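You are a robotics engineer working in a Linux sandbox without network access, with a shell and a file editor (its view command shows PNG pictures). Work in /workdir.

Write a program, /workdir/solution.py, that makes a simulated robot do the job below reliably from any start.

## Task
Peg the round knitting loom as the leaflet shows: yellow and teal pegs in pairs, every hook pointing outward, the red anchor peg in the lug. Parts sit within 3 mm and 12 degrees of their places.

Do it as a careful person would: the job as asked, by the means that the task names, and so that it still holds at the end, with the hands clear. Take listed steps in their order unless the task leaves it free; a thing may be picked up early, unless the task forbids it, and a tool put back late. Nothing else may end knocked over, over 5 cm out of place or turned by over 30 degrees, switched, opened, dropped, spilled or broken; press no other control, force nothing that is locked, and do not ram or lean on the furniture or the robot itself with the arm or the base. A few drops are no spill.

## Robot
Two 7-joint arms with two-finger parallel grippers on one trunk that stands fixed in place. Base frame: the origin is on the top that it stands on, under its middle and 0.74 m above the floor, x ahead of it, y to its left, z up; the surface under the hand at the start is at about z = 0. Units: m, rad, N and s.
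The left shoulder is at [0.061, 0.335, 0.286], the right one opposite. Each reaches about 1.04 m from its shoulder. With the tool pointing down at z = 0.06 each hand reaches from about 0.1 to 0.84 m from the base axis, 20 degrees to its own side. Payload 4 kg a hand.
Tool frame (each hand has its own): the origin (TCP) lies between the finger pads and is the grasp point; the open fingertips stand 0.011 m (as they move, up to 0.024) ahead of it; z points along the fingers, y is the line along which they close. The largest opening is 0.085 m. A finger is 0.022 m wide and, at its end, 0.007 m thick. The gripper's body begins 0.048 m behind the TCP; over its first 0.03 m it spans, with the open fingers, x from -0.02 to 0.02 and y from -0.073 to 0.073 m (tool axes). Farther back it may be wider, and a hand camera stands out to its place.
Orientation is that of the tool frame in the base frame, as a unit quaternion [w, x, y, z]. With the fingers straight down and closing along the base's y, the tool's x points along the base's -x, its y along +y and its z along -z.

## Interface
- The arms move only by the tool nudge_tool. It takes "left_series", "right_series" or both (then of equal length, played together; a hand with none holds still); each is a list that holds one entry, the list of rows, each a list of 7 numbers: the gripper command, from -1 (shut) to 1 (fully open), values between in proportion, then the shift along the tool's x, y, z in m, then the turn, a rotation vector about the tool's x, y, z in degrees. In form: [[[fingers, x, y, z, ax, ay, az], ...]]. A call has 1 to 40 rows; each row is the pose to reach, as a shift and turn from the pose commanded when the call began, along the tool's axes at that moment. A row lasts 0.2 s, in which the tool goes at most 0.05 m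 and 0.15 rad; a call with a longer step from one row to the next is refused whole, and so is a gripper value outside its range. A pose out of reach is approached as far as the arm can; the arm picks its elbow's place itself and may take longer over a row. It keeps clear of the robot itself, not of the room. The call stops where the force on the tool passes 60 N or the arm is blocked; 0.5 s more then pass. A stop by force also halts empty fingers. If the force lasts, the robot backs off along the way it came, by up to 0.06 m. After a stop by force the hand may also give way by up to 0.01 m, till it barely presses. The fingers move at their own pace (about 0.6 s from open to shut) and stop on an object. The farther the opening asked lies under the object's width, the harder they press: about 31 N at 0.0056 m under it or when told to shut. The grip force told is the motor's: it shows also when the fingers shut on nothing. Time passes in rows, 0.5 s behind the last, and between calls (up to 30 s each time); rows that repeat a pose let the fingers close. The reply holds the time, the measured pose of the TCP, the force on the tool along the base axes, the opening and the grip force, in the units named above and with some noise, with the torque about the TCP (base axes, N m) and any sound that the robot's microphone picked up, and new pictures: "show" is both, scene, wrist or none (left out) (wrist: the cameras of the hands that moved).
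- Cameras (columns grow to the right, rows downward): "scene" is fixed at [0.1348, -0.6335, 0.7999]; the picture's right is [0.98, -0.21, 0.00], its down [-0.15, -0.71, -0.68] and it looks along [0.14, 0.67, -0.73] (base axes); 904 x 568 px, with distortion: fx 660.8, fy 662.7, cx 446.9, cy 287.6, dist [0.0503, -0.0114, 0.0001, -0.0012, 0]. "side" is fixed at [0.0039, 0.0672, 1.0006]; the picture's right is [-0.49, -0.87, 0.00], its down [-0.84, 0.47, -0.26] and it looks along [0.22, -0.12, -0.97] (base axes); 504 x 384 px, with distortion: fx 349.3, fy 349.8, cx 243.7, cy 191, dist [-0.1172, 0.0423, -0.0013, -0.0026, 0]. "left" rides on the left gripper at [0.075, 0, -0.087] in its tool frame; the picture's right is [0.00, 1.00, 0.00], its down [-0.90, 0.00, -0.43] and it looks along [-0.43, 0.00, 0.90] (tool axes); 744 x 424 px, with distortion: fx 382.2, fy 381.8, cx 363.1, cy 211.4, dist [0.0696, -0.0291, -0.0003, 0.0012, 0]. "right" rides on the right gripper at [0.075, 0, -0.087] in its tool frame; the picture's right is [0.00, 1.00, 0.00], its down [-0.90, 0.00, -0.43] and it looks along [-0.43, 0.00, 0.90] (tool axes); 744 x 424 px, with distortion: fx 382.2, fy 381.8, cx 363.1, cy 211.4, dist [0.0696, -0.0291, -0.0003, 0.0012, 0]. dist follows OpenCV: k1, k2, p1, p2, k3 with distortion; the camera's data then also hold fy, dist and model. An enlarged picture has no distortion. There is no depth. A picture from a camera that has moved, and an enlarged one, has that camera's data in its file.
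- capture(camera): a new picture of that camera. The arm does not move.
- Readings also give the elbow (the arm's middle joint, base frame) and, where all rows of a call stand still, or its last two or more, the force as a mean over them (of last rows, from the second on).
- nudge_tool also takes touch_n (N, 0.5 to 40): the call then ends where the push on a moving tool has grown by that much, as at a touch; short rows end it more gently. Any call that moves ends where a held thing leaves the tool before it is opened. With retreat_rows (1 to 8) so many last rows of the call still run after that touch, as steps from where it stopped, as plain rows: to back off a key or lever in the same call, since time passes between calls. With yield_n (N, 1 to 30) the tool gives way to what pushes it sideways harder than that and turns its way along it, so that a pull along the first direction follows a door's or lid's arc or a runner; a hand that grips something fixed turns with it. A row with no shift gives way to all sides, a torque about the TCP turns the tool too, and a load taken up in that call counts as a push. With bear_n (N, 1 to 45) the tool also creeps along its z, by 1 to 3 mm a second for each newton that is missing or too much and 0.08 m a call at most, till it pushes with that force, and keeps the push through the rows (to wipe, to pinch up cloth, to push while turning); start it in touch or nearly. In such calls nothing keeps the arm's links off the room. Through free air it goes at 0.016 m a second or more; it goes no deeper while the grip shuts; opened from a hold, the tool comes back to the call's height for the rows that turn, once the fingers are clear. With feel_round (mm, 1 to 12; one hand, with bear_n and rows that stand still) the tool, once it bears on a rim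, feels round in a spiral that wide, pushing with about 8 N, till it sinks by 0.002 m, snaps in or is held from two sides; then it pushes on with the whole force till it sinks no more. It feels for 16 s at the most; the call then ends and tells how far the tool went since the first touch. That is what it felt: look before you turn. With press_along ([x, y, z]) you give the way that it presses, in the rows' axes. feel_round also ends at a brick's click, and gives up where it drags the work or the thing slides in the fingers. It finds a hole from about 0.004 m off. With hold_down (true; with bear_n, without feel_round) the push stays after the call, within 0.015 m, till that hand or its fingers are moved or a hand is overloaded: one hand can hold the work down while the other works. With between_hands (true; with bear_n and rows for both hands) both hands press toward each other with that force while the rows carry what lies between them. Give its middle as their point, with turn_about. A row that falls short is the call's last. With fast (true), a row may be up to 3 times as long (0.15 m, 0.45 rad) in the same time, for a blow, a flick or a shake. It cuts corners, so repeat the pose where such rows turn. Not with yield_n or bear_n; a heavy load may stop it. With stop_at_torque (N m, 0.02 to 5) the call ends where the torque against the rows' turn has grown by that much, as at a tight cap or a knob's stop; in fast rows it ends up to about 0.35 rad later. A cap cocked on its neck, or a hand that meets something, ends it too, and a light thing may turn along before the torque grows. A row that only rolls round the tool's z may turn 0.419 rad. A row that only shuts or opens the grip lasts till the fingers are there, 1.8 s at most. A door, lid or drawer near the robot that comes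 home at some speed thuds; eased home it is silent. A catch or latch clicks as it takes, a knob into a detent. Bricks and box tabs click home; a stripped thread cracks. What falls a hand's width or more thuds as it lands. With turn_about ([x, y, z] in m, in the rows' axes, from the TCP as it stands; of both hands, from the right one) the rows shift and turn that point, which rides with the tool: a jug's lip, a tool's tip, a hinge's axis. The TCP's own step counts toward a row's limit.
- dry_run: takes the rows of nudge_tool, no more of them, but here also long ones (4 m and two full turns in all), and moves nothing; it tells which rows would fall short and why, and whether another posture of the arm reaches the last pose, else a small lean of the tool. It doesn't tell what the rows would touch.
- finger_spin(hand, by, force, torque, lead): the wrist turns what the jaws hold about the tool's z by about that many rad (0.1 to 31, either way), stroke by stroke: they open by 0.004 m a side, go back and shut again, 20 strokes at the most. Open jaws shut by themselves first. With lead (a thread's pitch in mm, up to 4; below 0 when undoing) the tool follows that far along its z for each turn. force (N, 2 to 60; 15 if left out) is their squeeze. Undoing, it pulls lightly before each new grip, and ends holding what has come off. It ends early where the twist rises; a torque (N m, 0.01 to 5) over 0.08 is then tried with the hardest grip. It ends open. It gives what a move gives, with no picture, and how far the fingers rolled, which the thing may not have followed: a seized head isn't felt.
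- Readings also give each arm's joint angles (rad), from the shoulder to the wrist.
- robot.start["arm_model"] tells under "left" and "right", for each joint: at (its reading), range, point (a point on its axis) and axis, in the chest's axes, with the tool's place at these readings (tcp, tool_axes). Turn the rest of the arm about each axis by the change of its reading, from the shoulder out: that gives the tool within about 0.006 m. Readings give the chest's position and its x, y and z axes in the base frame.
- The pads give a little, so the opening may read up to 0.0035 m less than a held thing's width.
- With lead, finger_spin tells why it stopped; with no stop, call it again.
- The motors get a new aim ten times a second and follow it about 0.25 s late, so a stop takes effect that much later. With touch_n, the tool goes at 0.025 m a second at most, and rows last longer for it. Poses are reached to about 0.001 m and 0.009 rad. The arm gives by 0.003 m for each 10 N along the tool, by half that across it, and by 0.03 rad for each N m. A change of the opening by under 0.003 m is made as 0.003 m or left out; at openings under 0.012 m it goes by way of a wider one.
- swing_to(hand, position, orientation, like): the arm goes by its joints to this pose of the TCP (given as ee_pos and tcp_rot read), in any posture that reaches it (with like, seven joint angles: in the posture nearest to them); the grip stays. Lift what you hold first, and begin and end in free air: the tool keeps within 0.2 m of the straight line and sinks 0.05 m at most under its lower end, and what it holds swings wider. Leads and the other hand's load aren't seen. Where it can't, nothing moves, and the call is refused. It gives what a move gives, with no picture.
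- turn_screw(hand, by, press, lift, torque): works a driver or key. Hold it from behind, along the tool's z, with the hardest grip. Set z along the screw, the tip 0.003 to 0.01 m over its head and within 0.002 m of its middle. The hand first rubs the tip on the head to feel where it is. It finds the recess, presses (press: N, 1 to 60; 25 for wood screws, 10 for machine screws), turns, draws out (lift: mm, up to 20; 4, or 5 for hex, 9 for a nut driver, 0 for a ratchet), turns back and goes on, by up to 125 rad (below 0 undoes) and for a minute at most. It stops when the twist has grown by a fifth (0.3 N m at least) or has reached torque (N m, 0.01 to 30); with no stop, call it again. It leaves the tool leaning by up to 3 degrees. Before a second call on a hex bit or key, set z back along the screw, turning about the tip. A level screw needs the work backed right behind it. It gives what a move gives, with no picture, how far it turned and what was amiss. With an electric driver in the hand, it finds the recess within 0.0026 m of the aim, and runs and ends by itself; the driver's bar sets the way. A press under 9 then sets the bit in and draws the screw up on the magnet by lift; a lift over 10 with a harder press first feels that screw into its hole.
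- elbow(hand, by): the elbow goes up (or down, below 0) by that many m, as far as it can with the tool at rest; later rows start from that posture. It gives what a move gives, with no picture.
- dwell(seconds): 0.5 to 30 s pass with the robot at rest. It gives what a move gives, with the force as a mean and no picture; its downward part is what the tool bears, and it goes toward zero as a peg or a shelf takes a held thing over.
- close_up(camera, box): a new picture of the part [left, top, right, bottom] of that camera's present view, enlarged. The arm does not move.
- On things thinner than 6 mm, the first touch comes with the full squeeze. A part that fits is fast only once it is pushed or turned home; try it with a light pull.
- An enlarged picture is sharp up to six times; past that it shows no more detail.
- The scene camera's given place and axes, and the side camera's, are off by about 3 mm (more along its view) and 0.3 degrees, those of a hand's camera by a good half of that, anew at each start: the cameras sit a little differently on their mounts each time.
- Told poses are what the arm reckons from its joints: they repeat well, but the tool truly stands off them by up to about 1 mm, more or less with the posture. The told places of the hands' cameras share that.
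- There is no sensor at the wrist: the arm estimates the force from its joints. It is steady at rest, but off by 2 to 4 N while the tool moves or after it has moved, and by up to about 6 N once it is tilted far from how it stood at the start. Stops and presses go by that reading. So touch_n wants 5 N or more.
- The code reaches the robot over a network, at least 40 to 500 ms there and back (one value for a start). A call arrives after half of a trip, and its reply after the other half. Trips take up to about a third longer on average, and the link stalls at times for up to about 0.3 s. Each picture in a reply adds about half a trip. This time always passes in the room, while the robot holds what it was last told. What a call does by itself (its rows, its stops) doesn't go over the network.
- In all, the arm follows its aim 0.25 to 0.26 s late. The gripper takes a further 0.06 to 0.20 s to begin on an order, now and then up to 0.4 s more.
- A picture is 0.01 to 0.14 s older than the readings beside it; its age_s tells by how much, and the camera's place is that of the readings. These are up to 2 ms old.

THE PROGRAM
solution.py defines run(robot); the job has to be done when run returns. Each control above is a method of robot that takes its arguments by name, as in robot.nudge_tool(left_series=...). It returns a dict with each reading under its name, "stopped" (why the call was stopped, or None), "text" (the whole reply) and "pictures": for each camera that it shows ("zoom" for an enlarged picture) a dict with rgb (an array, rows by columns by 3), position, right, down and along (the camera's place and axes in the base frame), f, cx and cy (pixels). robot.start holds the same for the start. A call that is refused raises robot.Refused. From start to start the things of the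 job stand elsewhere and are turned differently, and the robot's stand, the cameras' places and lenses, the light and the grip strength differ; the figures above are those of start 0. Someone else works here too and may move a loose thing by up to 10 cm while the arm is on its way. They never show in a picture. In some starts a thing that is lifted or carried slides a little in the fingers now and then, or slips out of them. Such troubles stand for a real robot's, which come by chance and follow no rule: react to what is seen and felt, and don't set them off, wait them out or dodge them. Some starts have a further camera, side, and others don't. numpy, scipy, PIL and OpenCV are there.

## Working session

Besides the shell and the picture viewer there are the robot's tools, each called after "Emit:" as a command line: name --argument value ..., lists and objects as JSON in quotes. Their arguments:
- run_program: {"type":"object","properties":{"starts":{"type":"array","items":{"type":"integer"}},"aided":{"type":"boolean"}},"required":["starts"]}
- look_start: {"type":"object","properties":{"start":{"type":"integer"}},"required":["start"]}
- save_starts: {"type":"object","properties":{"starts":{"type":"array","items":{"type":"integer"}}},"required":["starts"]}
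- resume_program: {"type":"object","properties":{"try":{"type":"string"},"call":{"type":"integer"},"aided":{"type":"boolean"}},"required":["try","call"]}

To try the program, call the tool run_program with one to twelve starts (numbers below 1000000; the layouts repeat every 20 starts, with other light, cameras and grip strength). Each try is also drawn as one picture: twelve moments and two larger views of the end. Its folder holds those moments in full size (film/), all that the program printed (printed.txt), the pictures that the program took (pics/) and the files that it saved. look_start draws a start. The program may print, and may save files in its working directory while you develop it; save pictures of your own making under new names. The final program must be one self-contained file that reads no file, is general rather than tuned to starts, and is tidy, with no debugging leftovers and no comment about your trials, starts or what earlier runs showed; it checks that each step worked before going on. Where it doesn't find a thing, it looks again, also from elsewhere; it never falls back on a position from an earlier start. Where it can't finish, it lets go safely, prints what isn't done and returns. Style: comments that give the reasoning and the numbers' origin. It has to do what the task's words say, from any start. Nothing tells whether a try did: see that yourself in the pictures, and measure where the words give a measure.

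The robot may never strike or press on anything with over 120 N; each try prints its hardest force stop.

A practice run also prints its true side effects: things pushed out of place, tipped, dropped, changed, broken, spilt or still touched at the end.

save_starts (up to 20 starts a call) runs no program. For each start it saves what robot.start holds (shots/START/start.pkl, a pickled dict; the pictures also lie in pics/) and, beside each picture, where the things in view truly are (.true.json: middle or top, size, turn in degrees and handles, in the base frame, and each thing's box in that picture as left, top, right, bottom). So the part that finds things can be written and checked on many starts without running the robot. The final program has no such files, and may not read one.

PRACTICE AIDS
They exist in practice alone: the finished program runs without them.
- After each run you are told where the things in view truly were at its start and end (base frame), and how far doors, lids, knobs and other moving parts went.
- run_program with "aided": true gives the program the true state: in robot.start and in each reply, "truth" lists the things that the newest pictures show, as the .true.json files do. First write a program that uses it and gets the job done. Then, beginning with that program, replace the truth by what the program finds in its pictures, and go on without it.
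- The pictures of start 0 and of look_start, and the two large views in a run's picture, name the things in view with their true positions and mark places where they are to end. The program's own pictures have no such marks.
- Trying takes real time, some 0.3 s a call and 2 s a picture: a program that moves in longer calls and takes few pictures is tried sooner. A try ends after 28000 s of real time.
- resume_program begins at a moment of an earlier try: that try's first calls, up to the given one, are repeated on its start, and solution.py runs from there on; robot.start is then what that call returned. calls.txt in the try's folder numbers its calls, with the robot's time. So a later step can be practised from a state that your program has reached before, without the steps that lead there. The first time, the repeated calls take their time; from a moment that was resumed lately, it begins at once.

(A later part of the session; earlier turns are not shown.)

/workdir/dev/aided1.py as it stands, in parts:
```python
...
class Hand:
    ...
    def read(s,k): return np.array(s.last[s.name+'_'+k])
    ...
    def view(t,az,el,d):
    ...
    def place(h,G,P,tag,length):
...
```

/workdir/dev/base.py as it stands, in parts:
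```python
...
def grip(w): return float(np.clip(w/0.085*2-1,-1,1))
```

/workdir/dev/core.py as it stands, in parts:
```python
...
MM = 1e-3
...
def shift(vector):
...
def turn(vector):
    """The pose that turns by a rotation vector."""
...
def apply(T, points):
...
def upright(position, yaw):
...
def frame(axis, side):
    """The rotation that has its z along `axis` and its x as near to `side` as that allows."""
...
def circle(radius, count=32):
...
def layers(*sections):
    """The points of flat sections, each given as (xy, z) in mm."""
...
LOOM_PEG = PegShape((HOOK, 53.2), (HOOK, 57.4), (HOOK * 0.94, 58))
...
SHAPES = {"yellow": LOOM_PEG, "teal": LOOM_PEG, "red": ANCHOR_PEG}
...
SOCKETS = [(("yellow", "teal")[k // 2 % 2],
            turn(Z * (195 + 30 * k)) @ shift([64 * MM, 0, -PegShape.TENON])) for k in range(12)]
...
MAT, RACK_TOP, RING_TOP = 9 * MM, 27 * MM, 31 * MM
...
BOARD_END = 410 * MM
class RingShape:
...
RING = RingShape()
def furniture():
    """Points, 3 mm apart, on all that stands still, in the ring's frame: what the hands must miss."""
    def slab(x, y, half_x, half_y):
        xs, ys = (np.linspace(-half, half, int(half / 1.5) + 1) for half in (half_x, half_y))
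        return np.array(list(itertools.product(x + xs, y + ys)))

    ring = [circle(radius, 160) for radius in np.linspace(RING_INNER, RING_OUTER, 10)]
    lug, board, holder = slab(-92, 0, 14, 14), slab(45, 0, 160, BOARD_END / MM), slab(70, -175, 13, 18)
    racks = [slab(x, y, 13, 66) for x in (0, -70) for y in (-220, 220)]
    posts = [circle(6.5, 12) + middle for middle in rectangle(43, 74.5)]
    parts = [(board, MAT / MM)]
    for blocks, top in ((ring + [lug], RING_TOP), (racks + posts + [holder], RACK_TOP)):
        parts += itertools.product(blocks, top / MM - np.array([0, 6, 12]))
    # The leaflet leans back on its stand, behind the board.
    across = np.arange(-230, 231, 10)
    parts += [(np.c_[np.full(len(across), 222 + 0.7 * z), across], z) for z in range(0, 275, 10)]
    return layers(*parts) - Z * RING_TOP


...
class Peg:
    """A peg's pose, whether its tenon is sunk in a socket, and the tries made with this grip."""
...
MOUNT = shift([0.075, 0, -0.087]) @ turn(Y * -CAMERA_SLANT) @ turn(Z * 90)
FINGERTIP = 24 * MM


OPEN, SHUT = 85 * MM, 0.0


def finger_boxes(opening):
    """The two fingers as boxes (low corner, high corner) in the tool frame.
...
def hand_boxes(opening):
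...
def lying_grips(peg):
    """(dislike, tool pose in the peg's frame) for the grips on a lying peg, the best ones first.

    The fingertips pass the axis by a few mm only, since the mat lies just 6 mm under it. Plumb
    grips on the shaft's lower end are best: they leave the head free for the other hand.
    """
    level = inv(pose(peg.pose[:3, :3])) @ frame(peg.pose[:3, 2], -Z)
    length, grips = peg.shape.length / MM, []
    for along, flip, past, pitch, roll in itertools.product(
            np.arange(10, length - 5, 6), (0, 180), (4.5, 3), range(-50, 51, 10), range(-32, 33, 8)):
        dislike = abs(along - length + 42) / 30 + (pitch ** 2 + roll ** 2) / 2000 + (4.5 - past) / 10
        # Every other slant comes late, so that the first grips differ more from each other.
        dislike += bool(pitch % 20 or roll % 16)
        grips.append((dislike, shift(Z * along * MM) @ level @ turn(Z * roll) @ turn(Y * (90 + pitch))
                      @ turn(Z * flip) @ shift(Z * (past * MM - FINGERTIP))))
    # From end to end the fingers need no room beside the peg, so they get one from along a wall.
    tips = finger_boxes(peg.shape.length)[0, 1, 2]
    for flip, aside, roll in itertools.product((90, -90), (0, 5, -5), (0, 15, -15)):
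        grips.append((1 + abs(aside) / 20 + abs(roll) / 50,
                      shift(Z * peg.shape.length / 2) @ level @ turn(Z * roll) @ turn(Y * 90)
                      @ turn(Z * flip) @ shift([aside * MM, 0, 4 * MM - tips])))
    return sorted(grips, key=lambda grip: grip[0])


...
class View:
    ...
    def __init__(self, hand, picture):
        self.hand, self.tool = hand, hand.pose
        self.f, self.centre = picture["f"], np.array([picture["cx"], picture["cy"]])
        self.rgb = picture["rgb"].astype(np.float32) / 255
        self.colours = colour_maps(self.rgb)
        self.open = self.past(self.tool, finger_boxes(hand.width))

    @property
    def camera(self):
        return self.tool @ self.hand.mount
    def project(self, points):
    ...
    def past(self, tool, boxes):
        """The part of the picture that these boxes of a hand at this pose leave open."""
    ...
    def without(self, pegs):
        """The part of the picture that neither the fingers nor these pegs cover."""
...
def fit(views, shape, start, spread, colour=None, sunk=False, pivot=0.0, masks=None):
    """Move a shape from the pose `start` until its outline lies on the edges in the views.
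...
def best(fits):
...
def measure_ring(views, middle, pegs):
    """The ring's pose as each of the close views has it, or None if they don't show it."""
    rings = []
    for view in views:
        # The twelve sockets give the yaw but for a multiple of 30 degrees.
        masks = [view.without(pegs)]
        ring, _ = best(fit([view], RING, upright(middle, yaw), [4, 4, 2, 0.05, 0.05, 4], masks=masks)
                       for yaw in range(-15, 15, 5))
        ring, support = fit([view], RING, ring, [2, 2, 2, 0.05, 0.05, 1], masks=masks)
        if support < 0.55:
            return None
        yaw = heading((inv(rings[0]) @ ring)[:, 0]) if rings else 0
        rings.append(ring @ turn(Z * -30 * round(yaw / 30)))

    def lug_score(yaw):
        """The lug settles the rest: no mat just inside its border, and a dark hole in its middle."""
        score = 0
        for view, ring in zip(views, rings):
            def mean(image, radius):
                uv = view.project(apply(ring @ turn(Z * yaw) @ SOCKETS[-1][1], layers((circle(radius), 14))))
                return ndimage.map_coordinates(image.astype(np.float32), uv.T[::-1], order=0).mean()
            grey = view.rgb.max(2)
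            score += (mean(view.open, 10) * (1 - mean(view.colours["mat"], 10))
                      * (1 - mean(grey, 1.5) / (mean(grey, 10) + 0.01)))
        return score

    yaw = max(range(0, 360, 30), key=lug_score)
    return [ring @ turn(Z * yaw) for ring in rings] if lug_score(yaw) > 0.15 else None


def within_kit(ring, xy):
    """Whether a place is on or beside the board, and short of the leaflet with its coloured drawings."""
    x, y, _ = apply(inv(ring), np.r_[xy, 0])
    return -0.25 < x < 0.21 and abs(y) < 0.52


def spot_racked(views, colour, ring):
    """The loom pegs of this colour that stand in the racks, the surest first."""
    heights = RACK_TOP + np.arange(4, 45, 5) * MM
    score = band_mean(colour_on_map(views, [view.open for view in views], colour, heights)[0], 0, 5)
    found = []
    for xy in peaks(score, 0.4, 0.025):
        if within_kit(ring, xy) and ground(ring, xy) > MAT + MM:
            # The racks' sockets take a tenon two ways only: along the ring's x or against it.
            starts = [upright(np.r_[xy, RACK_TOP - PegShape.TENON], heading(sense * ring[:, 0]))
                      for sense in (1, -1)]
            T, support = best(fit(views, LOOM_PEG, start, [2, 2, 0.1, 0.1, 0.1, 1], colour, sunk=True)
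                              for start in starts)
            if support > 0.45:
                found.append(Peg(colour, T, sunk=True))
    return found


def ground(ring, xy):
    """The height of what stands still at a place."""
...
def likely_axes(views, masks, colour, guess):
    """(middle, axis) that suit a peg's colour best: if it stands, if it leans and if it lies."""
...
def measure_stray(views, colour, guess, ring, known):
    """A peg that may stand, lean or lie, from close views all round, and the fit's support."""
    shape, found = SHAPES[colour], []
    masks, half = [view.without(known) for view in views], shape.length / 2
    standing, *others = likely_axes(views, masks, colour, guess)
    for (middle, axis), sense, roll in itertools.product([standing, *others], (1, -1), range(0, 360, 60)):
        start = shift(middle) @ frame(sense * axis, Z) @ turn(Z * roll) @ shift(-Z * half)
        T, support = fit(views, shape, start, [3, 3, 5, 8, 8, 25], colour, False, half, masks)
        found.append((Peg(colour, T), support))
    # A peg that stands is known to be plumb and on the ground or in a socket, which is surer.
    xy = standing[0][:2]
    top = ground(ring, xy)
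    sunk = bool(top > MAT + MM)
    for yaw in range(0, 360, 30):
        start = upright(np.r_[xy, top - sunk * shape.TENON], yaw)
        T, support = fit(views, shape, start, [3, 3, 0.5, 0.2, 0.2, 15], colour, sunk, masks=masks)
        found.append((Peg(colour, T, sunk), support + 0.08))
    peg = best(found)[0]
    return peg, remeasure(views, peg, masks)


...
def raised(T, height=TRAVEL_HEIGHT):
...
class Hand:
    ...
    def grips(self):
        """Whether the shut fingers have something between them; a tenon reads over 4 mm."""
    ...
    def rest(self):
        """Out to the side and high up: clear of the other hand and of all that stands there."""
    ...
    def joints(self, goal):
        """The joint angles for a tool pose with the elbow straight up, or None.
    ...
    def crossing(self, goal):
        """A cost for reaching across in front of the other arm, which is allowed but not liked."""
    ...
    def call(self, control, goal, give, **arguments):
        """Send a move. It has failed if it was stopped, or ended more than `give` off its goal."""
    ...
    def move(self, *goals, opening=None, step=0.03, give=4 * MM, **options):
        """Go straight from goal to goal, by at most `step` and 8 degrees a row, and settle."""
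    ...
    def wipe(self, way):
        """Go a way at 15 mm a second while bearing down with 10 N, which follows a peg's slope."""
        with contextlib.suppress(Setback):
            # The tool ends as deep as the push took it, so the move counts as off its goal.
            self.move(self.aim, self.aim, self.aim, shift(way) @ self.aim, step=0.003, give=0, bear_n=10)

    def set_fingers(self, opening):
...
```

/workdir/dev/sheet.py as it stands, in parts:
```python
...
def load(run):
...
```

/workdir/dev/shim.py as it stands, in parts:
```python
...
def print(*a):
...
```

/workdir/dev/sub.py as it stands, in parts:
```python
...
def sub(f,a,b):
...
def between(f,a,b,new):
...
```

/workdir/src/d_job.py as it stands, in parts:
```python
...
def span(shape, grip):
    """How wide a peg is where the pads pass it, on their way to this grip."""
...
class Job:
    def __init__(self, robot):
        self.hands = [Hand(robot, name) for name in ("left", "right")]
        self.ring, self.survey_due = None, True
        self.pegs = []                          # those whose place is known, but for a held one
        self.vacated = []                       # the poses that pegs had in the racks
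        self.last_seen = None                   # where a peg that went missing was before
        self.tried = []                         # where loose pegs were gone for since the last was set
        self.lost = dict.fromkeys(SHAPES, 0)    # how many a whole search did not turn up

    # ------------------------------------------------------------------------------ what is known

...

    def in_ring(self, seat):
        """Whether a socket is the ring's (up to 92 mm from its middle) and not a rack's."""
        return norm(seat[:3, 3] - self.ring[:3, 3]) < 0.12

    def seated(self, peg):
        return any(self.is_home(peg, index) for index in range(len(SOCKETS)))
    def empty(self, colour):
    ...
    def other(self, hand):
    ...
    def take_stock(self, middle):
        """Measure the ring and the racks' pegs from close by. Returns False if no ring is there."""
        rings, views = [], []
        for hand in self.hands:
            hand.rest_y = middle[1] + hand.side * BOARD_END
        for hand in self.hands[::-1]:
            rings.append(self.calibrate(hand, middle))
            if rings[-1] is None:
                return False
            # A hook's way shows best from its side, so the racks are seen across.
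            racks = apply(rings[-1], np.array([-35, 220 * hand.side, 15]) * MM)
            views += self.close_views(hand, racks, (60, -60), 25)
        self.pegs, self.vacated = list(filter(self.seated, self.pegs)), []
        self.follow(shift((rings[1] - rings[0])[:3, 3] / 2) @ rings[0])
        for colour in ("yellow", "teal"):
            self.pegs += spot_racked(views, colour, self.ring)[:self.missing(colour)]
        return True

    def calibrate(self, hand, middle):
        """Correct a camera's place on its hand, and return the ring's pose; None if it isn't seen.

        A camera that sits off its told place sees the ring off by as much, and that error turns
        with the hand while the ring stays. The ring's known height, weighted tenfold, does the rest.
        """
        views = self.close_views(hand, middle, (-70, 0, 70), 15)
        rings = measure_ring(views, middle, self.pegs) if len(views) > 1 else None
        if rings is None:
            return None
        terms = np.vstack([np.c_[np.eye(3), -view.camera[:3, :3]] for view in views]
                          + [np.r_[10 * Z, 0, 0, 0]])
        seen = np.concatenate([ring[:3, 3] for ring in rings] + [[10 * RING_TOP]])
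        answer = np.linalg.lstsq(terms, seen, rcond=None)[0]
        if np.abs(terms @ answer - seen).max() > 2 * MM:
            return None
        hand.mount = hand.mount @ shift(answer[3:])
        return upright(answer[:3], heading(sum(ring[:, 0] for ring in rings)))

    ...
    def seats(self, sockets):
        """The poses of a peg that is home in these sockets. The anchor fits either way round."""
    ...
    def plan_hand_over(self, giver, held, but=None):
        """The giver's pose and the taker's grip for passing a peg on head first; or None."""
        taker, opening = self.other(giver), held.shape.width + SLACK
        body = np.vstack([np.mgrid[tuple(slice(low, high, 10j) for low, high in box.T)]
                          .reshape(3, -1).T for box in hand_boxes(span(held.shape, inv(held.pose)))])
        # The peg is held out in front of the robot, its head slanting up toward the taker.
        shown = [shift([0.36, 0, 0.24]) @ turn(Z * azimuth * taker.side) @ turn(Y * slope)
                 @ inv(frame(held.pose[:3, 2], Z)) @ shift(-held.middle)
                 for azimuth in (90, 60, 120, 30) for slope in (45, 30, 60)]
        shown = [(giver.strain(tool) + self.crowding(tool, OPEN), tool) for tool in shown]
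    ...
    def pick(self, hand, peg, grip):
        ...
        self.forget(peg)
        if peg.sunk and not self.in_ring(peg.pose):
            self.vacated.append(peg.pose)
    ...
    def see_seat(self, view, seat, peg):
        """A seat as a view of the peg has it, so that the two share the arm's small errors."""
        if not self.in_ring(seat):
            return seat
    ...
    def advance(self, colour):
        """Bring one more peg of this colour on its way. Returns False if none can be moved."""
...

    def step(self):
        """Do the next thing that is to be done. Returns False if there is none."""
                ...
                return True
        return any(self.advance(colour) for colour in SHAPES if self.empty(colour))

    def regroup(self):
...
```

```bash
cd /workdir && head -24 runs/024_start26/notes.txt | cut -c1-330; ls runs/024_start26; sed -n 30,60p runs/024_start26/calls.txt | cut -c1-260
```

```text
calib right [261.8  69.7  31.    0.1] [1.3 1.7 0.6]
calib left [261.4  69.6  31.   -0.1] [-0.4  0.2  1.4]
  #14 remeasure red 0.94 [ 0.  -0.   0.  -0.  -0.   0.1] truth-est [-0.   0.5 -0.2] tilt 0/0 yaw 0
  stray [352. -90.  21.] (array([353. , -77.5,  30.2]), 0, False, np.float64(0.94)) 3.8s
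survey [('y', 0, -219, -180), ('y', 0, -265, 180), ('y', 0, 264, 179), ('y', -70, 265, 179), ('y', -70, -220, -179), ('y', -70, 175, -180), ('t', -70, 220, 179), ('t', -70, -265, 179), ('t', 0, 220, 179), ('t', 0, -175, 179), ('t', 0, 175, -180), ('t', -70, -175, 178), ('r', 91, -147, -6)]
plan 0.2s ('right', 'yellow', array([ 261.4, -149.8,   42.3]), 'grip', array([ 0.,  0., 58.]), 25, 180, 'seat', [-45]) t=96
  #17 remeasure yellow 1.00 [-0.4  0.7  0.1  0.1  0.2 -0.3] truth-est [ 0.3  0.5 -0.4] tilt 0/0 yaw 0
## Setback: the right arm fell short of a pose
## While lifting the hand: stopped in row 3 (right hand): the held thing left the tool; the commanded pose is now the measured one
  #19 remeasure yellow 0.80 [-0.   0.   0.   0.1  0.   0.3] truth-est [-0.8 -0.   0. ] tilt 0/0 yaw 0
  stray [ 260. -150.   21.] (array([ 262.9, -151. ,   42. ]), 0, True, np.float64(0.8)) 3.7s
  #19 remeasure yellow 0.78 [-0.1  0.  -0.   0.   0.1 -0.1] truth-est [-0.8  0.   0.1] tilt 0/0 yaw -2
  stray [ 260. -150.   21.] (array([ 262.8, -151. ,   42. ]), 0, True, np.float64(0.78)) 7.4s
plan 0.2s ('right', 'yellow', array([ 261.9, -194.9,   42.1]), 'grip', array([ 0.,  0., 58.]), 25, 180, 'seat', [-45]) t=149
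  #25 remeasure yellow 0.99 [ 0.1  0.6  0.2 -0.   0.2 -0.2] truth-est [ 0.4  0.5 -0.3] tilt 0/0 yaw 0
  #26 held 1.00 [ 0.6  0.4 -0.5 -0.   0.8  0.1] w 12.8 truth-est [-1.1  0.2  0.3] tilt 0/0 yaw 0
  #27 held 1.00 [-0.4 -0.   0.1 -0.1  0.3 -0.7] w 12.8 truth-est [-0.9  0.7  0.4] tilt 1/0 yaw 0
  ring [ 0.6  0.7  0.5 -0.  -0.   0.1]
  #28 held 1.00 [-0.2  0.1 -0.   0.2  0.2  1.2] w 12.8 truth-est [-0.2 -0.2 -0.1] tilt 1/0 yaw 0
  push True lag [-0.3  0.1 -0.4]
  ring [ 0.2  0.8  1.  -0.   0.   0.1]
  seated [-0.   0.2 -0.5  0.   0.4  1.3] truth-est [ 0.4 -0.   0.5] tilt 0/0 yaw 0
plan 0.1s ('right', 'yellow', array([ 191.8, -150.1,   42.2]), 'grip', array([ 0.,  0., 58.]), 25, 180, 'seat', [-15]) t=186
## injected shift
calls.txt
film
film.png
log.pkl
notes.txt
pics
printed.txt
solution.py
30 75.3 s close_up
31 81.5 s swing_to
32 81.6 s close_up
33 85.6 s swing_to
34 89.3 s swing_to
35 89.5 s close_up
36 93.1 s swing_to
37 93.2 s close_up
38 96.8 s swing_to
39 96.9 s close_up
40 102.7 s nudge_tool
41 107.2 s swing_to
42 108.4 s nudge_tool
43 108.5 s close_up
44 110.8 s nudge_tool
45 112.0 s nudge_tool
46 113.5 s nudge_tool
47 114.5 s nudge_tool
48 115.6 s nudge_tool
49 117.2 s nudge_tool
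50 119.3 s swing_to
51 119.4 s close_up
52 121.3 s swing_to
53 121.4 s close_up
54 124.7 s swing_to
55 124.8 s close_up
56 128.2 s swing_to
57 128.3 s close_up
58 136.8 s swing_to
59 136.9 s close_up
60 142.7 s swing_to
```

```bash
cd /workdir && python3 - <<'E'
import pickle,numpy as np
L=pickle.load(open('runs/024_start26/log.pkl','rb'))
for i in range(16,21):
    l=L[i]; print(i,l['tag'],l['hand'],np.round(l['pose'][:3,3]*1e3,1),l['width'],l['clock'],[ (t['name'],np.round(np.array(t['centre'])*1e3,1),t['tilt']) for t in l['truth'] if 'peg' in t['name'] and abs(t['centre'][1]+.15)<.02 and abs(t['centre'][0]-.262)<.02])
E
cat runs/024_start26/printed.txt | head -20; grep -l "fell short" runs/*/notes.txt
```

```text
16 examine/search right [324.7 -29.8 168.5] 0.0853 96.8 [('loom peg', array([ 260., -150.,   42.]), 0)]
17 pick/fetch right [ 276.3 -149.7  103. ] 0.018 108.4 [('loom peg', array([ 260., -150.,   42.]), 0)]
18 search/step right [ 302.9 -150.4  296.2] 0.0853 119.3 [('loom peg', array([ 260., -151.,   42.]), 0)]
19 examine/search right [ 315.5 -186.6  168.8] 0.0853 121.3 [('loom peg', array([ 260., -151.,   42.]), 0)]
20 examine/search right [ 310.3 -105.4  168.6] 0.0853 124.7 [('loom peg', array([ 260., -151.,   42.]), 0)]
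Setback: the right arm fell short of a pose
While lifting the hand: stopped in row 3 (right hand): the held thing left the tool; the comma
Setback: a yellow peg is not where it was seen
Setback: stopped in row 11 (left hand): the held thing left the tool; the comma
Setback: a teal peg is not where it was seen
drag 8.0s ('right', ([ 1., -3., 20.]), ([-13.,  32.,   0.]), True, -68, 0) [276.9  32.4  26.9]
drag 4.5s ('right', ([  6., -14.,   8.]), ([-10.,  23.,   0.]), False, 112, 30) [266.9  47.1  18.1]
Done: all 13 pegs are seen in their sockets.
runs/011_start7/notes.txt
runs/018_start18/notes.txt
runs/023_start11/notes.txt
runs/023_start6/notes.txt
runs/024_start26/notes.txt
```

```bash
cd /workdir && for r in 011_start7 018_start18 023_start11 023_start6; do echo == $r; grep -B4 -A3 "fell short" runs/$r/notes.txt | cut -c1-200; done; cat runs/024_start26/calls.txt | sed -n 1,4p; ls runs/024_start26/film runs/024_start26/pics | head -40
```

```text
== 011_start7
  #67 held 0.84 [-0.1 -0.2 -0.1 -0.1  0.   0.2] w 11.5 truth-est [ 4.9 -7.4  0. ] tilt 36/30 yaw 2
  handover plan 0.6s (array([-0.4,  0.7, -0.6]), array([ 0.,  0., 63.]), 25, 180)
  #68 held 0.83 [ 0.  -0.   0.   0.  -0.  -0.3] w 11.5 truth-est [ 4.9 -7.4  0. ] tilt 36/30 yaw 2
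  #69 remeasure yellow 0.20 [   4.7    0.8   -1.8    7.5    4.8 -174.8] truth-est [ 4.9 -4.7  1.1] tilt 36/25 yaw -4
## Setback: the left arm fell short of a pose
  #70 held 0.83 [-0.1 -0.3 -0.1 -0.1  0.1  0.3] w 11.5 truth-est [ 5.  -8.1 -0.2] tilt 36/29 yaw 1
  handover plan 0.6s (array([-0.4,  0.7, -0.6]), array([ 0.,  0., 63.]), 25, 180)
  #71 held 0.84 [ 0.   0.1  0.1  0.  -0.1 -0.2] w 11.5 truth-est [ 5.1 -8.2 -0.1] tilt 36/29 yaw 1
== 018_start18
  stray [312.  -4.  21.] (array([302.1,  -7. ,  15.3]), 88, False) 1.8s
plan 0.3s None t=509
plan 4.8s None t=509
## drag 1.1s ('left', array([  4.6, -11.1,   0. ]), -67, 0) [302.1  -7.   15.3]
## Setback: the left arm fell short of a pose
  #82 remeasure teal 0.93 [ 0.  -0.   0.  -0.  -0.   0.1] truth-est [0.8 0.8 0.5] tilt 88/87 yaw 77
  stray [314. -10.  21.] (array([304.4, -12.2,  15.5]), 88, False) 1.7s
plan 0.3s None t=552
plan 4.8s None t=552
## drag 1.2s ('left', array([ -4.6, -11.1,   0. ]), -68, 0) [304.4 -12.2  15.5]
## Setback: the left arm fell short of a pose
  #86 remeasure teal 0.89 [ 0.  -0.  -0.  -0.   0.  -0.1] truth-est [ 0.3  0.1 -0.4] tilt 89/87 yaw -84
  stray [310. -18.  21.] (array([301.5, -18.1,  15.6]), 88, False) 2.1s
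plan 0.3s None t=594
--
  #113 held 0.84 [ 0.6 -0.3 -2.   0.3  0.4  2.8] w 12.0 truth-est [-0.   0.2  1. ] tilt 30/30 yaw 1
  #114 held 0.88 [ 0.6 -0.3 -0.7 -0.1  0.2  0.3] w 18.8 truth-est [0.6 0.2 2.4] tilt 30/30 yaw 2
## Setback: injected drop
## no swing right [  8.5 -24.1 168.7] [ 0.2 -0.  -1. ] [ 74.4  22.6 169. ] travel/go
## Setback: the right arm fell short of a pose
## no swing right [ 29.   10.4 168.7] [ 0.1 -0.1 -1. ] [ 72.2  25.  168.8] travel/go
## Setback: the right arm fell short of a pose
  #122 remeasure red 0.56 [-0.7 -0.2  0.4 -0.5  0.7 -0.6] truth-est [ -7.6  -1.  -11.4] tilt 81/124 yaw -30
  stray [ 72. -44.  21.] (array([ 69.6, -43. ,  18.4]), 125, False) 1.4s
plan 0.9s None t=866
  handover plan 1.3s (array([ 0.3, -0.4, -0.9]), array([ 0.,  0., 52.]), 0, 180)
plan 1.7s ('left', 'red', array([ 69.6, -43. ,  18.4]), 'grip', array([12.5, 14.9, 10. ]), 90, 18, 'seat', []) t=866
## Setback: the left arm fell short of a pose
## drag 0.4s ('left', array([12.,  0.,  0.]), 0, 0) [ 69.6 -43.   18.4]
  elbow right [  61.9 -338.1  706.9] [ 0.8  0.  -0.8  1.9  0.2  1.2 -1.6] call2/swing
  #126 remeasure red 0.48 [ 0.1  0.4  0.2  0.6 -0.1 -0.4] truth-est [ -8.1  -1.1 -13.6] tilt 81/129 yaw -78
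  stray [ 66. -44.  21.] None 1.4s
## no swing left [  8.3 -67.3 168.7] [ 0.2  0.  -1. ] [360.3 381.8 280.3] travel/go
  elbow left [134.  138.9 653.9] [ 1.2  0.5 -0.7  1.8  0.5  1.1  0.6] call2/move
## Setback: the left arm fell short of a pose
  #131 remeasure red 0.41 [ 0.1 -0.1 -0.3  0.1 -0.2 -3.1] truth-est [ -9.7   0.4 -14.7] tilt 81/135 yaw -75
  stray [ 66. -44.  21.] None 1.4s
  #135 remeasure red 0.89 [-0. -0. -0. -0.  0.  0.] truth-est [ 0.4 -0.2  0.2] tilt 81/81 yaw 32
  stray [ 72. -50.  21.] (array([ 61.6, -43.8,   6.8]), 81, False) 1.6s
plan 1.0s None t=973
  handover plan 0.7s (array([-0.4,  0.8, -0.5]), array([ 0.,  0., 52.]), 0, 0)
plan 1.5s ('right', 'red', array([ 61.6, -43.8,   6.8]), 'grip', array([-20.9,  -2.1,  16. ]), 90, -7, 'seat', []) t=973
## Setback: the right arm fell short of a pose
## drag 0.5s ('left', array([12.,  0.,  0.]), 0, 0) [ 61.6 -43.8   6.8]
## Setback: the left arm fell short of a pose
  #139 remeasure red 0.41 [ 0.1 -0.1  0.1 -0.2  0.1  0.6] truth-est [-8.5  5.3 -8.8] tilt 83/143 yaw 58
  stray [ 74. -44.  21.] None 2.3s
  #143 remeasure red 0.85 [-0.  -0.   0.  -0.1  0.1  0.1] truth-est [-0.3  0.5  0.2] tilt 83/83 yaw 75
  stray [ 80. -46.  21.] (array([ 70.3, -43.5,   7.8]), 84, False) 1.6s
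plan 1.0s None t=1056
  handover plan 1.3s (array([ 0.3, -0.4, -0.9]), array([ 0.,  0., 52.]), 0, 0)
plan 1.8s ('left', 'red', array([ 70.3, -43.5,   7.8]), 'grip', array([-11.6, -17.5,  10. ]), 90, -142, 'seat', []) t=1056
## Setback: the left arm fell short of a pose
## drag 0.5s ('left', array([12.,  0.,  0.]), 0, 0) [ 70.3 -43.5   7.8]
## Setback: the left arm fell short of a pose
  #147 remeasure red 0.36 [ 0.2 -0.   0.4 -0.3 -0.6 -0.7] truth-est [-6.   7.6 -3.9] tilt 82/149 yaw -87
  stray [ 82. -46.  21.] None 2.3s
  #151 remeasure red 0.81 [ 0.   0.3 -0.1  0.5 -0.1 -0.5] truth-est [ 0.  -0.1 -0.5] tilt 82/82 yaw 0
--
  stray [ 80. -44.  21.] None 2.2s
  #160 remeasure red 0.87 [-0.   0.  -0.   0.   0.  -0.2] truth-est [ 0.4 -0.4  0. ] tilt 82/82 yaw 0
  stray [ 90. -56.  21.] (array([ 76.6, -43.6,   7. ]), 82, False) 1.6s
## drag 0.5s ('left', array([12.,  0.,  0.]), 0, 0) [ 76.6 -43.6   7. ]
## Setback: the left arm fell short of a pose
  #164 remeasure red 0.33 [-0.5 -0.4  1.3  0.9  0.2  1.3] truth-est [-7.9  5.7 -6.9] tilt 83/145 yaw -17
  stray [ 88. -46.  21.] None 2.4s
  #168 remeasure red 0.88 [ 0.   0.   0.  -0.  -0.  -0.3] truth-est [ 0.5 -0.3  0.3] tilt 83/83 yaw -76
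== 023_start11
  stray [292. -56.  21.] (array([291.3, -50.2,  17.3]), 82, False, np.float64(0.85)) 7.3s
plan 0.8s None t=1628
plan 2.4s None t=1628
## drag 10.6s ('left', ([0., 0., 8.]), ([18., 18.,  0.]), True, 45, 0) [291.3 -50.2  17.3]
## Setback: the left arm fell short of a pose
  #182 remeasure red 0.87 [ 0.   0.  -0.   0.   0.  -4.5] truth-est [-0.5  1.2 -1. ] tilt 81/82 yaw 47
  stray [304. -50.  21.] (array([303.5, -48.2,  17. ]), 82, False, np.float64(0.87)) 3.4s
plan 0.8s None t=1701
== 023_start6
  stray [286.  58.  21.] (array([284.9,  58.7,  17. ]), 81, False, np.float64(0.86)) 6.3s
plan 0.8s None t=904
plan 2.5s None t=904
## drag 9.2s ('right', ([0., 0., 8.]), ([-23.,  10.,   0.]), True, 158, 0) [284.9  58.7  17. ]
## Setback: the right arm fell short of a pose
  #122 remeasure red 0.74 [-0.1  0.1  0.1 -0.   0.   0.3] truth-est [ 0.4 -1.  -1.6] tilt 83/82 yaw -56
  stray [280.  68.  21.] (array([277.6,  67. ,  17.6]), 83, False, np.float64(0.74)) 3.3s
  #122 remeasure red 0.80 [ 0.3 -0.1  0.  -0.  -0.6 -5. ] truth-est [ 0.7 -0.6 -1.2] tilt 83/82 yaw -56
--
  stray [256. 100.  21.] (array([254.6,  98.8,  17.1]), 81, False, np.float64(0.95)) 3.3s
plan 0.8s None t=1404
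plan 2.6s None t=1404
## drag 8.3s ('left', ([-4.,  9., 12.]), ([ 10., -23.,   0.]), True, -67, 30) [254.6  98.8  17.1]
## Setback: the left arm fell short of a pose
  #167 remeasure red 0.96 [ 0.   0.  -0.   0.   0.   0.2] truth-est [ 0.  -0.5 -0.6] tilt 83/82 yaw -73
  stray [264.  84.  21.] (array([262. ,  84.5,  16.6]), 83, False, np.float64(0.96)) 3.5s
plan 0.8s None t=1458
1 7.7 s swing_to
2 17.4 s swing_to
3 17.5 s close_up
4 19.4 s swing_to
runs/024_start26/film:
00_0s.png
01_59s.png
02_115s.png
03_189s.png
04_299s.png
05_475s.png
06_653s.png
07_852s.png
08_1062s.png
09_1310s.png
10_1628s.png
11_2007s.png

runs/024_start26/pics:
000_left.json
000_left.png
000_right.json
000_right.png
000_scene.json
000_scene.png
000_side.json
000_side.png
005_zoom.json
005_zoom.png
007_zoom.json
007_zoom.png
011_zoom.json
011_zoom.png
013_zoom.json
013_zoom.png
017_zoom.json
017_zoom.png
020_zoom.json
020_zoom.png
022_zoom.json
022_zoom.png
025_zoom.json
025_zoom.png
028_zoom.json
```

```bash
cd /workdir && cp solution.py dev/last_hook_solution.py && cat > solution.py <<'E'
import numpy as np
from scipy.spatial.transform import Rotation
def run(robot):
    r=robot.start
    def show(r): print(np.round(np.array(r['right_ee_pos'])*1e3,1),r['right_tcp_rot'],r['right_contact_force'],r['right_torque'],r['right_grip_width'],r['right_grasp_force'],r['right_joint angles'],r['stopped'])
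    show(r)
    R=Rotation.from_quat(np.roll(r['right_tcp_rot'],-1)).as_matrix()
    up=R.T@np.array([0,0,1.])
    r=robot.nudge_tool(right_series=[[[-1,*(up*k).tolist(),0,0,0] for k in (0.00667,0.01333,0.02,0.02)]],show='wrist'); show(r)
    r=robot.dwell(seconds=1); show(r)
E
```

```text
(no output)
```

Emit:
resume_program --try "024_start26" --call 45

```text
start 26: the program ran to its end; ended at 115 s after 2 calls; force stops 0; side effects: lm peg is still touched; picture: runs/025_start26/film.png
truly, at the start (base frame, m): loom peg middle [0.19, -0.15, 0.042], turned -90.0 degrees; loom peg middle [0.19, 0.245, 0.042], turned -90.0 degrees; loom peg middle [0.26, 0.245, 0.042], turned -90.0 degrees; loom peg middle [0.26, -0.105, 0.042], turned -90.0 degrees; loom peg middle [0.26, 0.335, 0.042], turned -90.0 degrees; loom peg middle [0.26, -0.15, 0.042], turned -90.0 degrees; loom peg middle [0.19, 0.29, 0.042], turned -90.0 degrees; loom peg middle [0.19, -0.105, 0.042], turned -90.0 degrees; loom peg middle [0.26, -0.195, 0.042], turned -90.0 degrees; loom peg middle [0.19, 0.335, 0.042], turned -90.0 degrees; loom peg middle [0.19, -0.195, 0.042], turned -90.0 degrees; loom peg middle [0.26, 0.29, 0.042], turned -90.0 degrees; anchor peg middle [0.353, -0.077, 0.03], turned 84.0 degrees; knitting loom leaflet middle [0.585, 0.07, 0.133], turned -90.0 degrees; loom ring middle [0.248, 0.07, 0.02], turned -90.0 degrees; loom project board middle [0.307, 0.07, 0.014], turned -90.0 degrees
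truly, at the end (base frame, m): loom peg middle [0.19, -0.15, 0.042], turned -90.0 degrees; loom peg middle [0.19, 0.245, 0.042], turned -90.0 degrees; loom peg middle [0.26, 0.245, 0.042], turned -90.0 degrees; loom peg middle [0.26, -0.105, 0.042], turned -90.0 degrees; loom peg middle [0.26, 0.335, 0.042], turned -90.0 degrees; loom peg middle [0.265, -0.151, 0.044], turned -90.0 degrees; loom peg middle [0.19, 0.29, 0.042], turned -90.0 degrees; loom peg middle [0.19, -0.105, 0.042], turned -90.0 degrees; loom peg middle [0.26, -0.195, 0.042], turned -90.0 degrees; loom peg middle [0.19, 0.335, 0.042], turned -90.0 degrees; loom peg middle [0.19, -0.195, 0.042], turned -90.0 degrees; loom peg middle [0.26, 0.29, 0.042], turned -90.0 degrees; anchor peg middle [0.353, -0.077, 0.03], turned 84.0 degrees; loom ring middle [0.248, 0.07, 0.02], turned -90.0 degrees; loom project board middle [0.307, 0.07, 0.014], turned -90.0 degrees; knitting loom leaflet middle [0.585, 0.07, 0.133], turned -90.0 degrees
[ 261.4 -150.2   71.7] [0.001, 0.977, -0.001, -0.213] [0.9, 1.1, 0.7] [0.02, 0.12, 0.22] 0.0128 32.5 [0.485, 0.595, -0.016, 2.084, -0.251, 0.862, -0.3] None
[ 257.6 -151.1   92.3] [0.002, 0.976, 0.0, -0.217] [-5.9, 0.7, 3.3] [0.02, 0.27, 0.01] 0.0 22.4 [0.487, 0.548, -0.014, 2.073, -0.243, 0.927, -0.316] None
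[ 258.  -151.1   92.5] [0.002, 0.976, 0.0, -0.218] [-5.4, 0.6, 4.3] [0.01, 0.26, 0.01] 0.0 23.2 [0.487, 0.548, -0.014, 2.072, -0.243, 0.929, -0.316] None
```

```bash
cd /workdir && cat dev/sub.py && cat > /tmp/e1.py <<'E'
exec(open('/workdir/dev/sub.py').read())
sub(V,'''        self.open = self.past(self.tool, finger_boxes(hand.width))
''','''        self.open = self.past(self.tool, finger_boxes(hand.width))
        if hand.held:
            self.open = self.without([Peg(hand.held.colour, self.tool @ hand.held.pose)])
''')
sub(V,'''def spot_racked(views, colour, ring):''','''def on_ring(ring, place):
    """Whether a socket is the ring's (up to 92 mm from its middle) and not a rack's (175 mm on)."""
    return norm(place[:2] - ring[:2, 3]) < 0.12


def spot_racked(views, colour, ring):''')
sub(V,'''        if within_kit(ring, xy) and ground(ring, xy) > MAT + MM:''','''        if within_kit(ring, xy) and not on_ring(ring, xy) and ground(ring, xy) > MAT + MM:''')
sub(J,'''    def in_ring(self, seat):
        """Whether a socket is the ring's (up to 92 mm from its middle) and not a rack's."""
        return norm(seat[:3, 3] - self.ring[:3, 3]) < 0.12

''','')
sub(J,'not self.in_ring(peg.pose)','not on_ring(self.ring, peg.middle)')
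sub(J,'not self.in_ring(seat)','not on_ring(self.ring, seat[:, 3])')
sub(J,'''        return any(self.advance(colour) for colour in SHAPES if self.empty(colour))
''','''        return any(self.advance(colour) or self.think_again(colour)
                   for colour in SHAPES if self.empty(colour))
''')
sub(J,'''    def step(self):''','''    def think_again(self, colour):
        """A dead end may rest on a false measurement, so each colour is allowed one fresh start."""
        if colour in self.restarted:
            return False
        self.restarted.add(colour)
        self.survey_due, self.tried, self.lost[colour] = True, [], 0
        return True

    def step(self):''')
sub(J,'''        self.lost = dict.fromkeys(SHAPES, 0)    # how many a whole search did not turn up
''','''        self.lost = dict.fromkeys(SHAPES, 0)    # how many a whole search did not turn up
        self.restarted = set()                  # the colours that have had their fresh start
''')
E
python3 /tmp/e1.py; awk 'length>100{print FILENAME":"FNR": "length}' src/*.py | wc -l;  awk 'length>100{print FILENAME":"FNR": "$0}' src/*.py
```

```text
A='src/a_head.py'; V='src/b_vision.py'; H='src/c_hand.py'; J='src/d_job.py'
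def sub(f,a,b):
    s=open(f).read(); assert s.count(a)==1,(f,s.count(a),a); open(f,'w').write(s.replace(a,b))
def between(f,a,b,new):
    s=open(f).read(); i=s.index(a); j=s.index(b,i) if b else len(s); open(f,'w').write(s[:i]+new+s[j:])
30
src/a_head.py:104:     """A convex piece's outline in a picture: points 0.7 mm apart, and their outward normals there."""
src/a_head.py:142:         """Points on the peg's visible edges (in its frame), and their outward normals in the picture.
src/a_head.py:213:     """Points, 3 mm apart, on all that stands still, in the ring's frame: what the hands must miss."""
src/a_head.py:219:     lug, board, holder = slab(-92, 0, 14, 14), slab(45, 0, 160, BOARD_END / MM), slab(70, -175, 13, 18)
src/a_head.py:278:     links = [(-19, 0), (-25, 31.5), (-30, 35), (-35, 38.5), (-40, 42), (-45, 46), (-50, 50), (-78, 62)]
src/a_head.py:331:             np.arange(10, length - 5, 6), (0, 180), (4.5, 3), range(-50, 51, 10), range(-32, 33, 8)):
src/a_head.py:332:         dislike = abs(along - length + 42) / 30 + (pitch ** 2 + roll ** 2) / 2000 + (4.5 - past) / 10
src/a_head.py:335:         grips.append((dislike, shift(Z * along * MM) @ level @ turn(Z * roll) @ turn(Y * (90 + pitch))
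src/b_vision.py:86:         return offsets + (before - after) / np.minimum(before - 2 * slope + after, -1e-9) / 4, strength
src/b_vision.py:155:     """For each cell of the map, the mean of a colour over these heights and how often it was seen."""
src/b_vision.py:200:         ring, _ = best(fit([view], RING, upright(middle, yaw), [4, 4, 2, 0.05, 0.05, 4], masks=masks)
src/b_vision.py:209:         """The lug settles the rest: no mat just inside its border, and a dark hole in its middle."""
src/b_vision.py:213:                 uv = view.project(apply(ring @ turn(Z * yaw) @ SOCKETS[-1][1], layers((circle(radius), 14))))
src/b_vision.py:225:     """Whether a place is on or beside the board, and short of the leaflet with its coloured drawings."""
src/b_vision.py:245:             T, support = best(fit(views, LOOM_PEG, start, [2, 2, 0.1, 0.1, 0.1, 1], colour, sunk=True)
src/b_vision.py:290:             low, high = (view.project(middles[:, None] + end * length * axes) for end in (-0.45, 0.45))
src/b_vision.py:307:     for (middle, axis), sense, roll in itertools.product([standing, *others], (1, -1), range(0, 360, 60)):
src/c_hand.py:29:         # Until the board is found, the one place known to be free is straight ahead of the shoulder.
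src/c_hand.py:79:             rate = np.vstack([np.cross(axes, T[:3, 3] - pivots).T, 0.3 * axes.T]) * [1, 1, 0, 1, 1, 1, 1]
src/c_hand.py:85:         """A cost that grows as a pose brings a joint near its limit, and is infinite out of reach."""
src/c_hand.py:116:             rows += [shift(way * k / count) @ here @ turn(spin * k / count) for k in range(1, count + 1)]
src/c_hand.py:124:             self.call(self.robot.nudge_tool, part[-1], give, **{self.name + "_series": [series]}, **options)
src/c_hand.py:135:             self.move(self.aim, self.aim, self.aim, shift(way) @ self.aim, step=0.003, give=0, bear_n=10)
src/c_hand.py:174:         """Go to a pose by the joints. Unlike rows, this sets the elbow, so it stays off the room."""
src/c_hand.py:190:         reply = self.robot.close_up(camera=self.name, box=np.r_[middle - half, middle + half].tolist())
src/d_job.py:41:         self.tried = []                         # where loose pegs were gone for since the last was set
src/d_job.py:161:         with the hand while the ring stays. The ring's known height, weighted tenfold, does the rest.
src/d_job.py:312:                     options += [(cost + hand.crossing(first) + sum(map(hand.strain, [*path, raised(first)])),
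src/d_job.py:324:                           .reshape(3, -1).T for box in hand_boxes(span(held.shape, inv(held.pose)))])
src/d_job.py:428:         """Set a peg that is held by its head in one of these seats. False if none suits the grip."""
```

```bash
cd /workdir && cat > /tmp/e2.py <<'E'
exec(open('/workdir/dev/sub.py').read())
sub(A,'''    """A convex piece's outline in a picture: points 0.7 mm apart, and their outward normals there."""''',
'''    """A convex piece's outline in a picture: points 0.7 mm apart, with their outward normals."""''')
sub(A,'''        """Points on the peg's visible edges (in its frame), and their outward normals in the picture.''',
'''        """Points on the peg's visible edges (in its frame), and their normals in the picture.''')
sub(A,'''    """Points, 3 mm apart, on all that stands still, in the ring's frame: what the hands must miss."""''',
'''    """What the hands must miss: points 3 mm apart on all that stands still, in the ring's frame."""''')
sub(A,'''    lug, board, holder = slab(-92, 0, 14, 14), slab(45, 0, 160, BOARD_END / MM), slab(70, -175, 13, 18)
''','''    lug, holder = slab(-92, 0, 14, 14), slab(70, -175, 13, 18)
''')
sub(A,'''    parts = [(board, MAT / MM)]''','''    parts = [(slab(45, 0, 160, BOARD_END / MM), MAT / MM)]''')
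sub(A,'''    links = [(-19, 0), (-25, 31.5), (-30, 35), (-35, 38.5), (-40, 42), (-45, 46), (-50, 50), (-78, 62)]
''','''    # The links are taken as a staircase, given as (z, y of the outer side) for shut fingers.
    links = zip((-19, -25, -30, -35, -40, -45, -50, -78), (0, 31.5, 35, 38.5, 42, 46, 50, 62))
''')
sub(A,'''    for along, flip, past, pitch, roll in itertools.product(
            np.arange(10, length - 5, 6), (0, 180), (4.5, 3), range(-50, 51, 10), range(-32, 33, 8)):
        dislike = abs(along - length + 42) / 30 + (pitch ** 2 + roll ** 2) / 2000 + (4.5 - past) / 10
        # Every other slant comes late, so that the first grips differ more from each other.
        dislike += bool(pitch % 20 or roll % 16)
        grips.append((dislike, shift(Z * along * MM) @ level @ turn(Z * roll) @ turn(Y * (90 + pitch))
                      @ turn(Z * flip) @ shift(Z * (past * MM - FINGERTIP))))
''','''    for along, flip, past, pitch, roll in itertools.product(
            np.arange(10, length - 5, 6), (0, 180), (4.5, 3),
            range(-50, 51, 10), range(-32, 33, 8)):
        dislike = abs(length - along - 42) / 30 + (4.5 - past) / 10
        # Every other slant comes late, so that the first grips differ more from each other.
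        dislike += (pitch ** 2 + roll ** 2) / 2000 + bool(pitch % 20 or roll % 16)
        slant = turn(Z * roll) @ turn(Y * (90 + pitch)) @ turn(Z * flip)
        grips.append((dislike, shift(Z * along * MM) @ level @ slant
                      @ shift(Z * (past * MM - FINGERTIP))))
''')
sub(A,'''FINGERTIP = 24 * MM


OPEN, SHUT = 85 * MM, 0.0
''','''FINGERTIP = 24 * MM
OPEN, SHUT = 85 * MM, 0.0
''')
sub(V,'''        return offsets + (before - after) / np.minimum(before - 2 * slope + after, -1e-9) / 4, strength
''','''        bend = np.minimum(before - 2 * slope + after, -1e-9)
        return offsets + (before - after) / bend / 4, strength
''')
sub(V,'''    """For each cell of the map, the mean of a colour over these heights and how often it was seen."""''',
'''    """For each map cell, a colour's mean over these heights, and how many views show the cell."""''')
sub(V,'''        masks = [view.without(pegs)]
        ring, _ = best(fit([view], RING, upright(middle, yaw), [4, 4, 2, 0.05, 0.05, 4], masks=masks)
                       for yaw in range(-15, 15, 5))
''','''        masks, starts = [view.without(pegs)], [upright(middle, yaw) for yaw in range(-15, 15, 5)]
        ring, _ = best(fit([view], RING, start, [4, 4, 2, 0.05, 0.05, 4], masks=masks)
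                       for start in starts)
''')
between(V,'    def lug_score(yaw):','def within_kit','''    scores = {yaw: sum(lug_score(view, ring @ turn(Z * yaw)) for view, ring in zip(views, rings))
              for yaw in range(0, 360, 30)}
    yaw = max(scores, key=scores.get)
    return [ring @ turn(Z * yaw) for ring in rings] if scores[yaw] > 0.15 else None


def lug_score(view, ring):
    """How well (0 to 1) a view shows the lug: no mat just inside its border, and a dark hole."""
    def mean(image, radius):
        uv = view.project(apply(ring @ SOCKETS[-1][1], layers((circle(radius), 14))))
        return ndimage.map_coordinates(image.astype(np.float32), uv.T[::-1], order=0).mean()

    grey = view.rgb.max(2)
    return (mean(view.open, 10) * (1 - mean(view.colours["mat"], 10))
            * (1 - mean(grey, 1.5) / (mean(grey, 10) + 0.01)))


''')
sub(V,'''    """Whether a place is on or beside the board, and short of the leaflet with its coloured drawings."""''',
'''    """Whether a place is on or beside the board, short of the leaflet and its coloured drawings."""''')
sub(V,'''            T, support = best(fit(views, LOOM_PEG, start, [2, 2, 0.1, 0.1, 0.1, 1], colour, sunk=True)
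''','''            T, support = best(fit(views, LOOM_PEG, start, [2, 2, 0.1, 0.1, 0.1, 1], colour, True)
''')
sub(V,'''            low, high = (view.project(middles[:, None] + end * length * axes) for end in (-0.45, 0.45))
''','''            low, high = (view.project(middles[:, None] + end * length * axes)
                         for end in (-0.45, 0.45))
''')
sub(V,'''    standing, *others = likely_axes(views, masks, colour, guess)
    for (middle, axis), sense, roll in itertools.product([standing, *others], (1, -1), range(0, 360, 60)):
''','''    axes = list(likely_axes(views, masks, colour, guess))
    for (middle, axis), sense, roll in itertools.product(axes, (1, -1), range(0, 360, 60)):
''')
sub(V,'''    xy = standing[0][:2]
''','''    xy = axes[0][0][:2]
''')
sub(H,'''        # Until the board is found, the one place known to be free is straight ahead of the shoulder.''',
'''        # Until the board is found, the one place known to be free is ahead of the shoulder.''')
sub(H,'''            rate = np.vstack([np.cross(axes, T[:3, 3] - pivots).T, 0.3 * axes.T]) * [1, 1, 0, 1, 1, 1, 1]
''','''            rate = np.vstack([np.cross(axes, T[:3, 3] - pivots).T, 0.3 * axes.T])
            rate[:, 2] = 0
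''')
sub(H,'''        """A cost that grows as a pose brings a joint near its limit, and is infinite out of reach."""''',
'''        """A cost that grows as a pose brings a joint near its limit; infinite out of reach."""''')
sub(H,'''            rows += [shift(way * k / count) @ here @ turn(spin * k / count) for k in range(1, count + 1)]
''','''            rows += [shift(way * part) @ here @ turn(spin * part)
                     for part in np.arange(1, count + 1) / count]
''')
sub(H,'''            self.call(self.robot.nudge_tool, part[-1], give, **{self.name + "_series": [series]}, **options)
''','''            options[self.name + "_series"] = [series]
            self.call(self.robot.nudge_tool, part[-1], give, **options)
''')
sub(H,'''            # The tool ends as deep as the push took it, so the move counts as off its goal.
            self.move(self.aim, self.aim, self.aim, shift(way) @ self.aim, step=0.003, give=0, bear_n=10)
''','''            # Three still rows let the push build up. The tool ends as deep as the push took it,
            # so the move counts as off its goal.
            self.move(*[self.aim] * 3, shift(way) @ self.aim, step=0.003, give=0, bear_n=10)
''')
sub(H,'''        """Go to a pose by the joints. Unlike rows, this sets the elbow, so it stays off the room."""''',
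'''        """Go to a pose by the joints. Unlike rows, this sets the elbow, and keeps it up."""''')
sub(H,'''        reply = self.robot.close_up(camera=self.name, box=np.r_[middle - half, middle + half].tolist())
''','''        box = np.r_[middle - half, middle + half]
        reply = self.robot.close_up(camera=self.name, box=box.tolist())
''')
sub(J,'''        self.tried = []                         # where loose pegs were gone for since the last was set''',
'''        self.tried = []                         # where fallen pegs were gone for in vain''')
sub(J,'''        A camera that sits off its told place sees the ring off by as much, and that error turns
        with the hand while the ring stays. The ring's known height, weighted tenfold, does the rest.
''','''        A camera that sits off its told place sees the ring off by as much, and that error turns
        with the hand while the ring stays. The ring's known height, weighted tenfold, settles
        the error along the view.
''')
sub(J,'''                    options += [(cost + hand.crossing(first) + sum(map(hand.strain, [*path, raised(first)])),
                                 (hand, first, way, height is None)) for hand in self.hands]
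''','''                    for hand in self.hands:
                        reach = hand.crossing(first) + sum(map(hand.strain, [*path, raised(first)]))
                        options.append((cost + reach, (hand, first, way, height is None)))
''')
sub(J,'''        body = np.vstack([np.mgrid[tuple(slice(low, high, 10j) for low, high in box.T)]
                          .reshape(3, -1).T for box in hand_boxes(span(held.shape, inv(held.pose)))])
''','''        boxes = hand_boxes(span(held.shape, inv(held.pose)))
        body = np.vstack([list(itertools.product(*np.linspace(*box, 10).T)) for box in boxes])
''')
sub(J,'''        """Set a peg that is held by its head in one of these seats. False if none suits the grip."""''',
'''        """Set a peg, held by its head, in one of these seats. False if none suits the grip."""''')
E
python3 /tmp/e2.py; awk 'length>100{print FILENAME":"FNR": "$0}' src/*.py; cat dev/build.sh; dev/build.sh final; python3 - <<'E'
import ast,re,collections
s=open('/workdir/solution.py').read(); t=ast.parse(s)
names=[n.name for n in ast.walk(t) if isinstance(n,(ast.FunctionDef,ast.ClassDef))]+[x.id for n in t.body if isinstance(n,ast.Assign) for tg in n.targets for x in ast.walk(tg) if isinstance(x,ast.Name)]
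use=collections.Counter([n.id for n in ast.walk(t) if isinstance(n,ast.Name) and isinstance(n.ctx,ast.Load)]+[n.attr for n in ast.walk(t) if isinstance(n,ast.Attribute) and isinstance(n.ctx,ast.Load)])
print('unused',[n for n in names if not use[n]])
st={n.attr for n in ast.walk(t) if isinstance(n,ast.Attribute) and isinstance(n.ctx,ast.Store)}
print('attrs',[n for n in st if not use[n]])
for f in ast.walk(t):
    if isinstance(f,ast.FunctionDef):
        stores={n.id for n in ast.walk(f) if isinstance(n,ast.Name) and isinstance(n.ctx,ast.Store)}|{a.arg for a in f.args.args}
        loads={n.id for n in ast.walk(f) if isinstance(n,ast.Name) and isinstance(n.ctx,ast.Load)}
        u=stores-loads-{'_','self'}
        if u: print(f.name,u)
E
python3 --version
```

```text
#!/bin/sh
cd /workdir; cat src/a_head.py src/b_vision.py src/c_hand.py src/d_job.py > dev/core.py
if [ "$1" = final ]; then cp dev/core.py solution.py; else cat dev/core.py dev/shim.py "$@" > solution.py; fi
python3 -m py_compile solution.py && wc -l solution.py
1613 solution.py
unused ['run', '__init__', '__init__', '__init__', '__init__', '__init__', '__init__', '__init__']
attrs []
outline {'sunk'}
Python 3.13.15
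```

```bash
cd /workdir && dev/build.sh dev/hook_shift.py && python3 - <<'E'
exec(open('/workdir/dev/core.py').read())
print(finger_boxes(0.02)[:10]*1e3)
E
```

```text
1705 solution.py
[[[-11.          10.         -14.71972318]
  [ 11.          17.          23.28027682]]

 [[ -7.5         10.         -14.71972318]
  [  7.5         23.5         17.28027682]]

 [[-14.          10.         -19.71972318]
  [ 14.          30.         -11.71972318]]

 [[-14.          10.         -25.71972318]
  [ 14.          41.26470588 -19.71972318]]

 [[-14.          10.         -30.71972318]
  [ 14.          43.94117647 -25.71972318]]

 [[-14.          10.         -35.71972318]
  [ 14.          46.61764706 -30.71972318]]

 [[-14.          10.         -40.71972318]
  [ 14.          49.29411765 -35.71972318]]

 [[-14.          10.         -45.71972318]
  [ 14.          52.35294118 -40.71972318]]

 [[-14.          10.         -50.71972318]
  [ 14.          55.41176471 -45.71972318]]

 [[-14.          10.         -78.71972318]
  [ 14.          64.58823529 -50.71972318]]]
```

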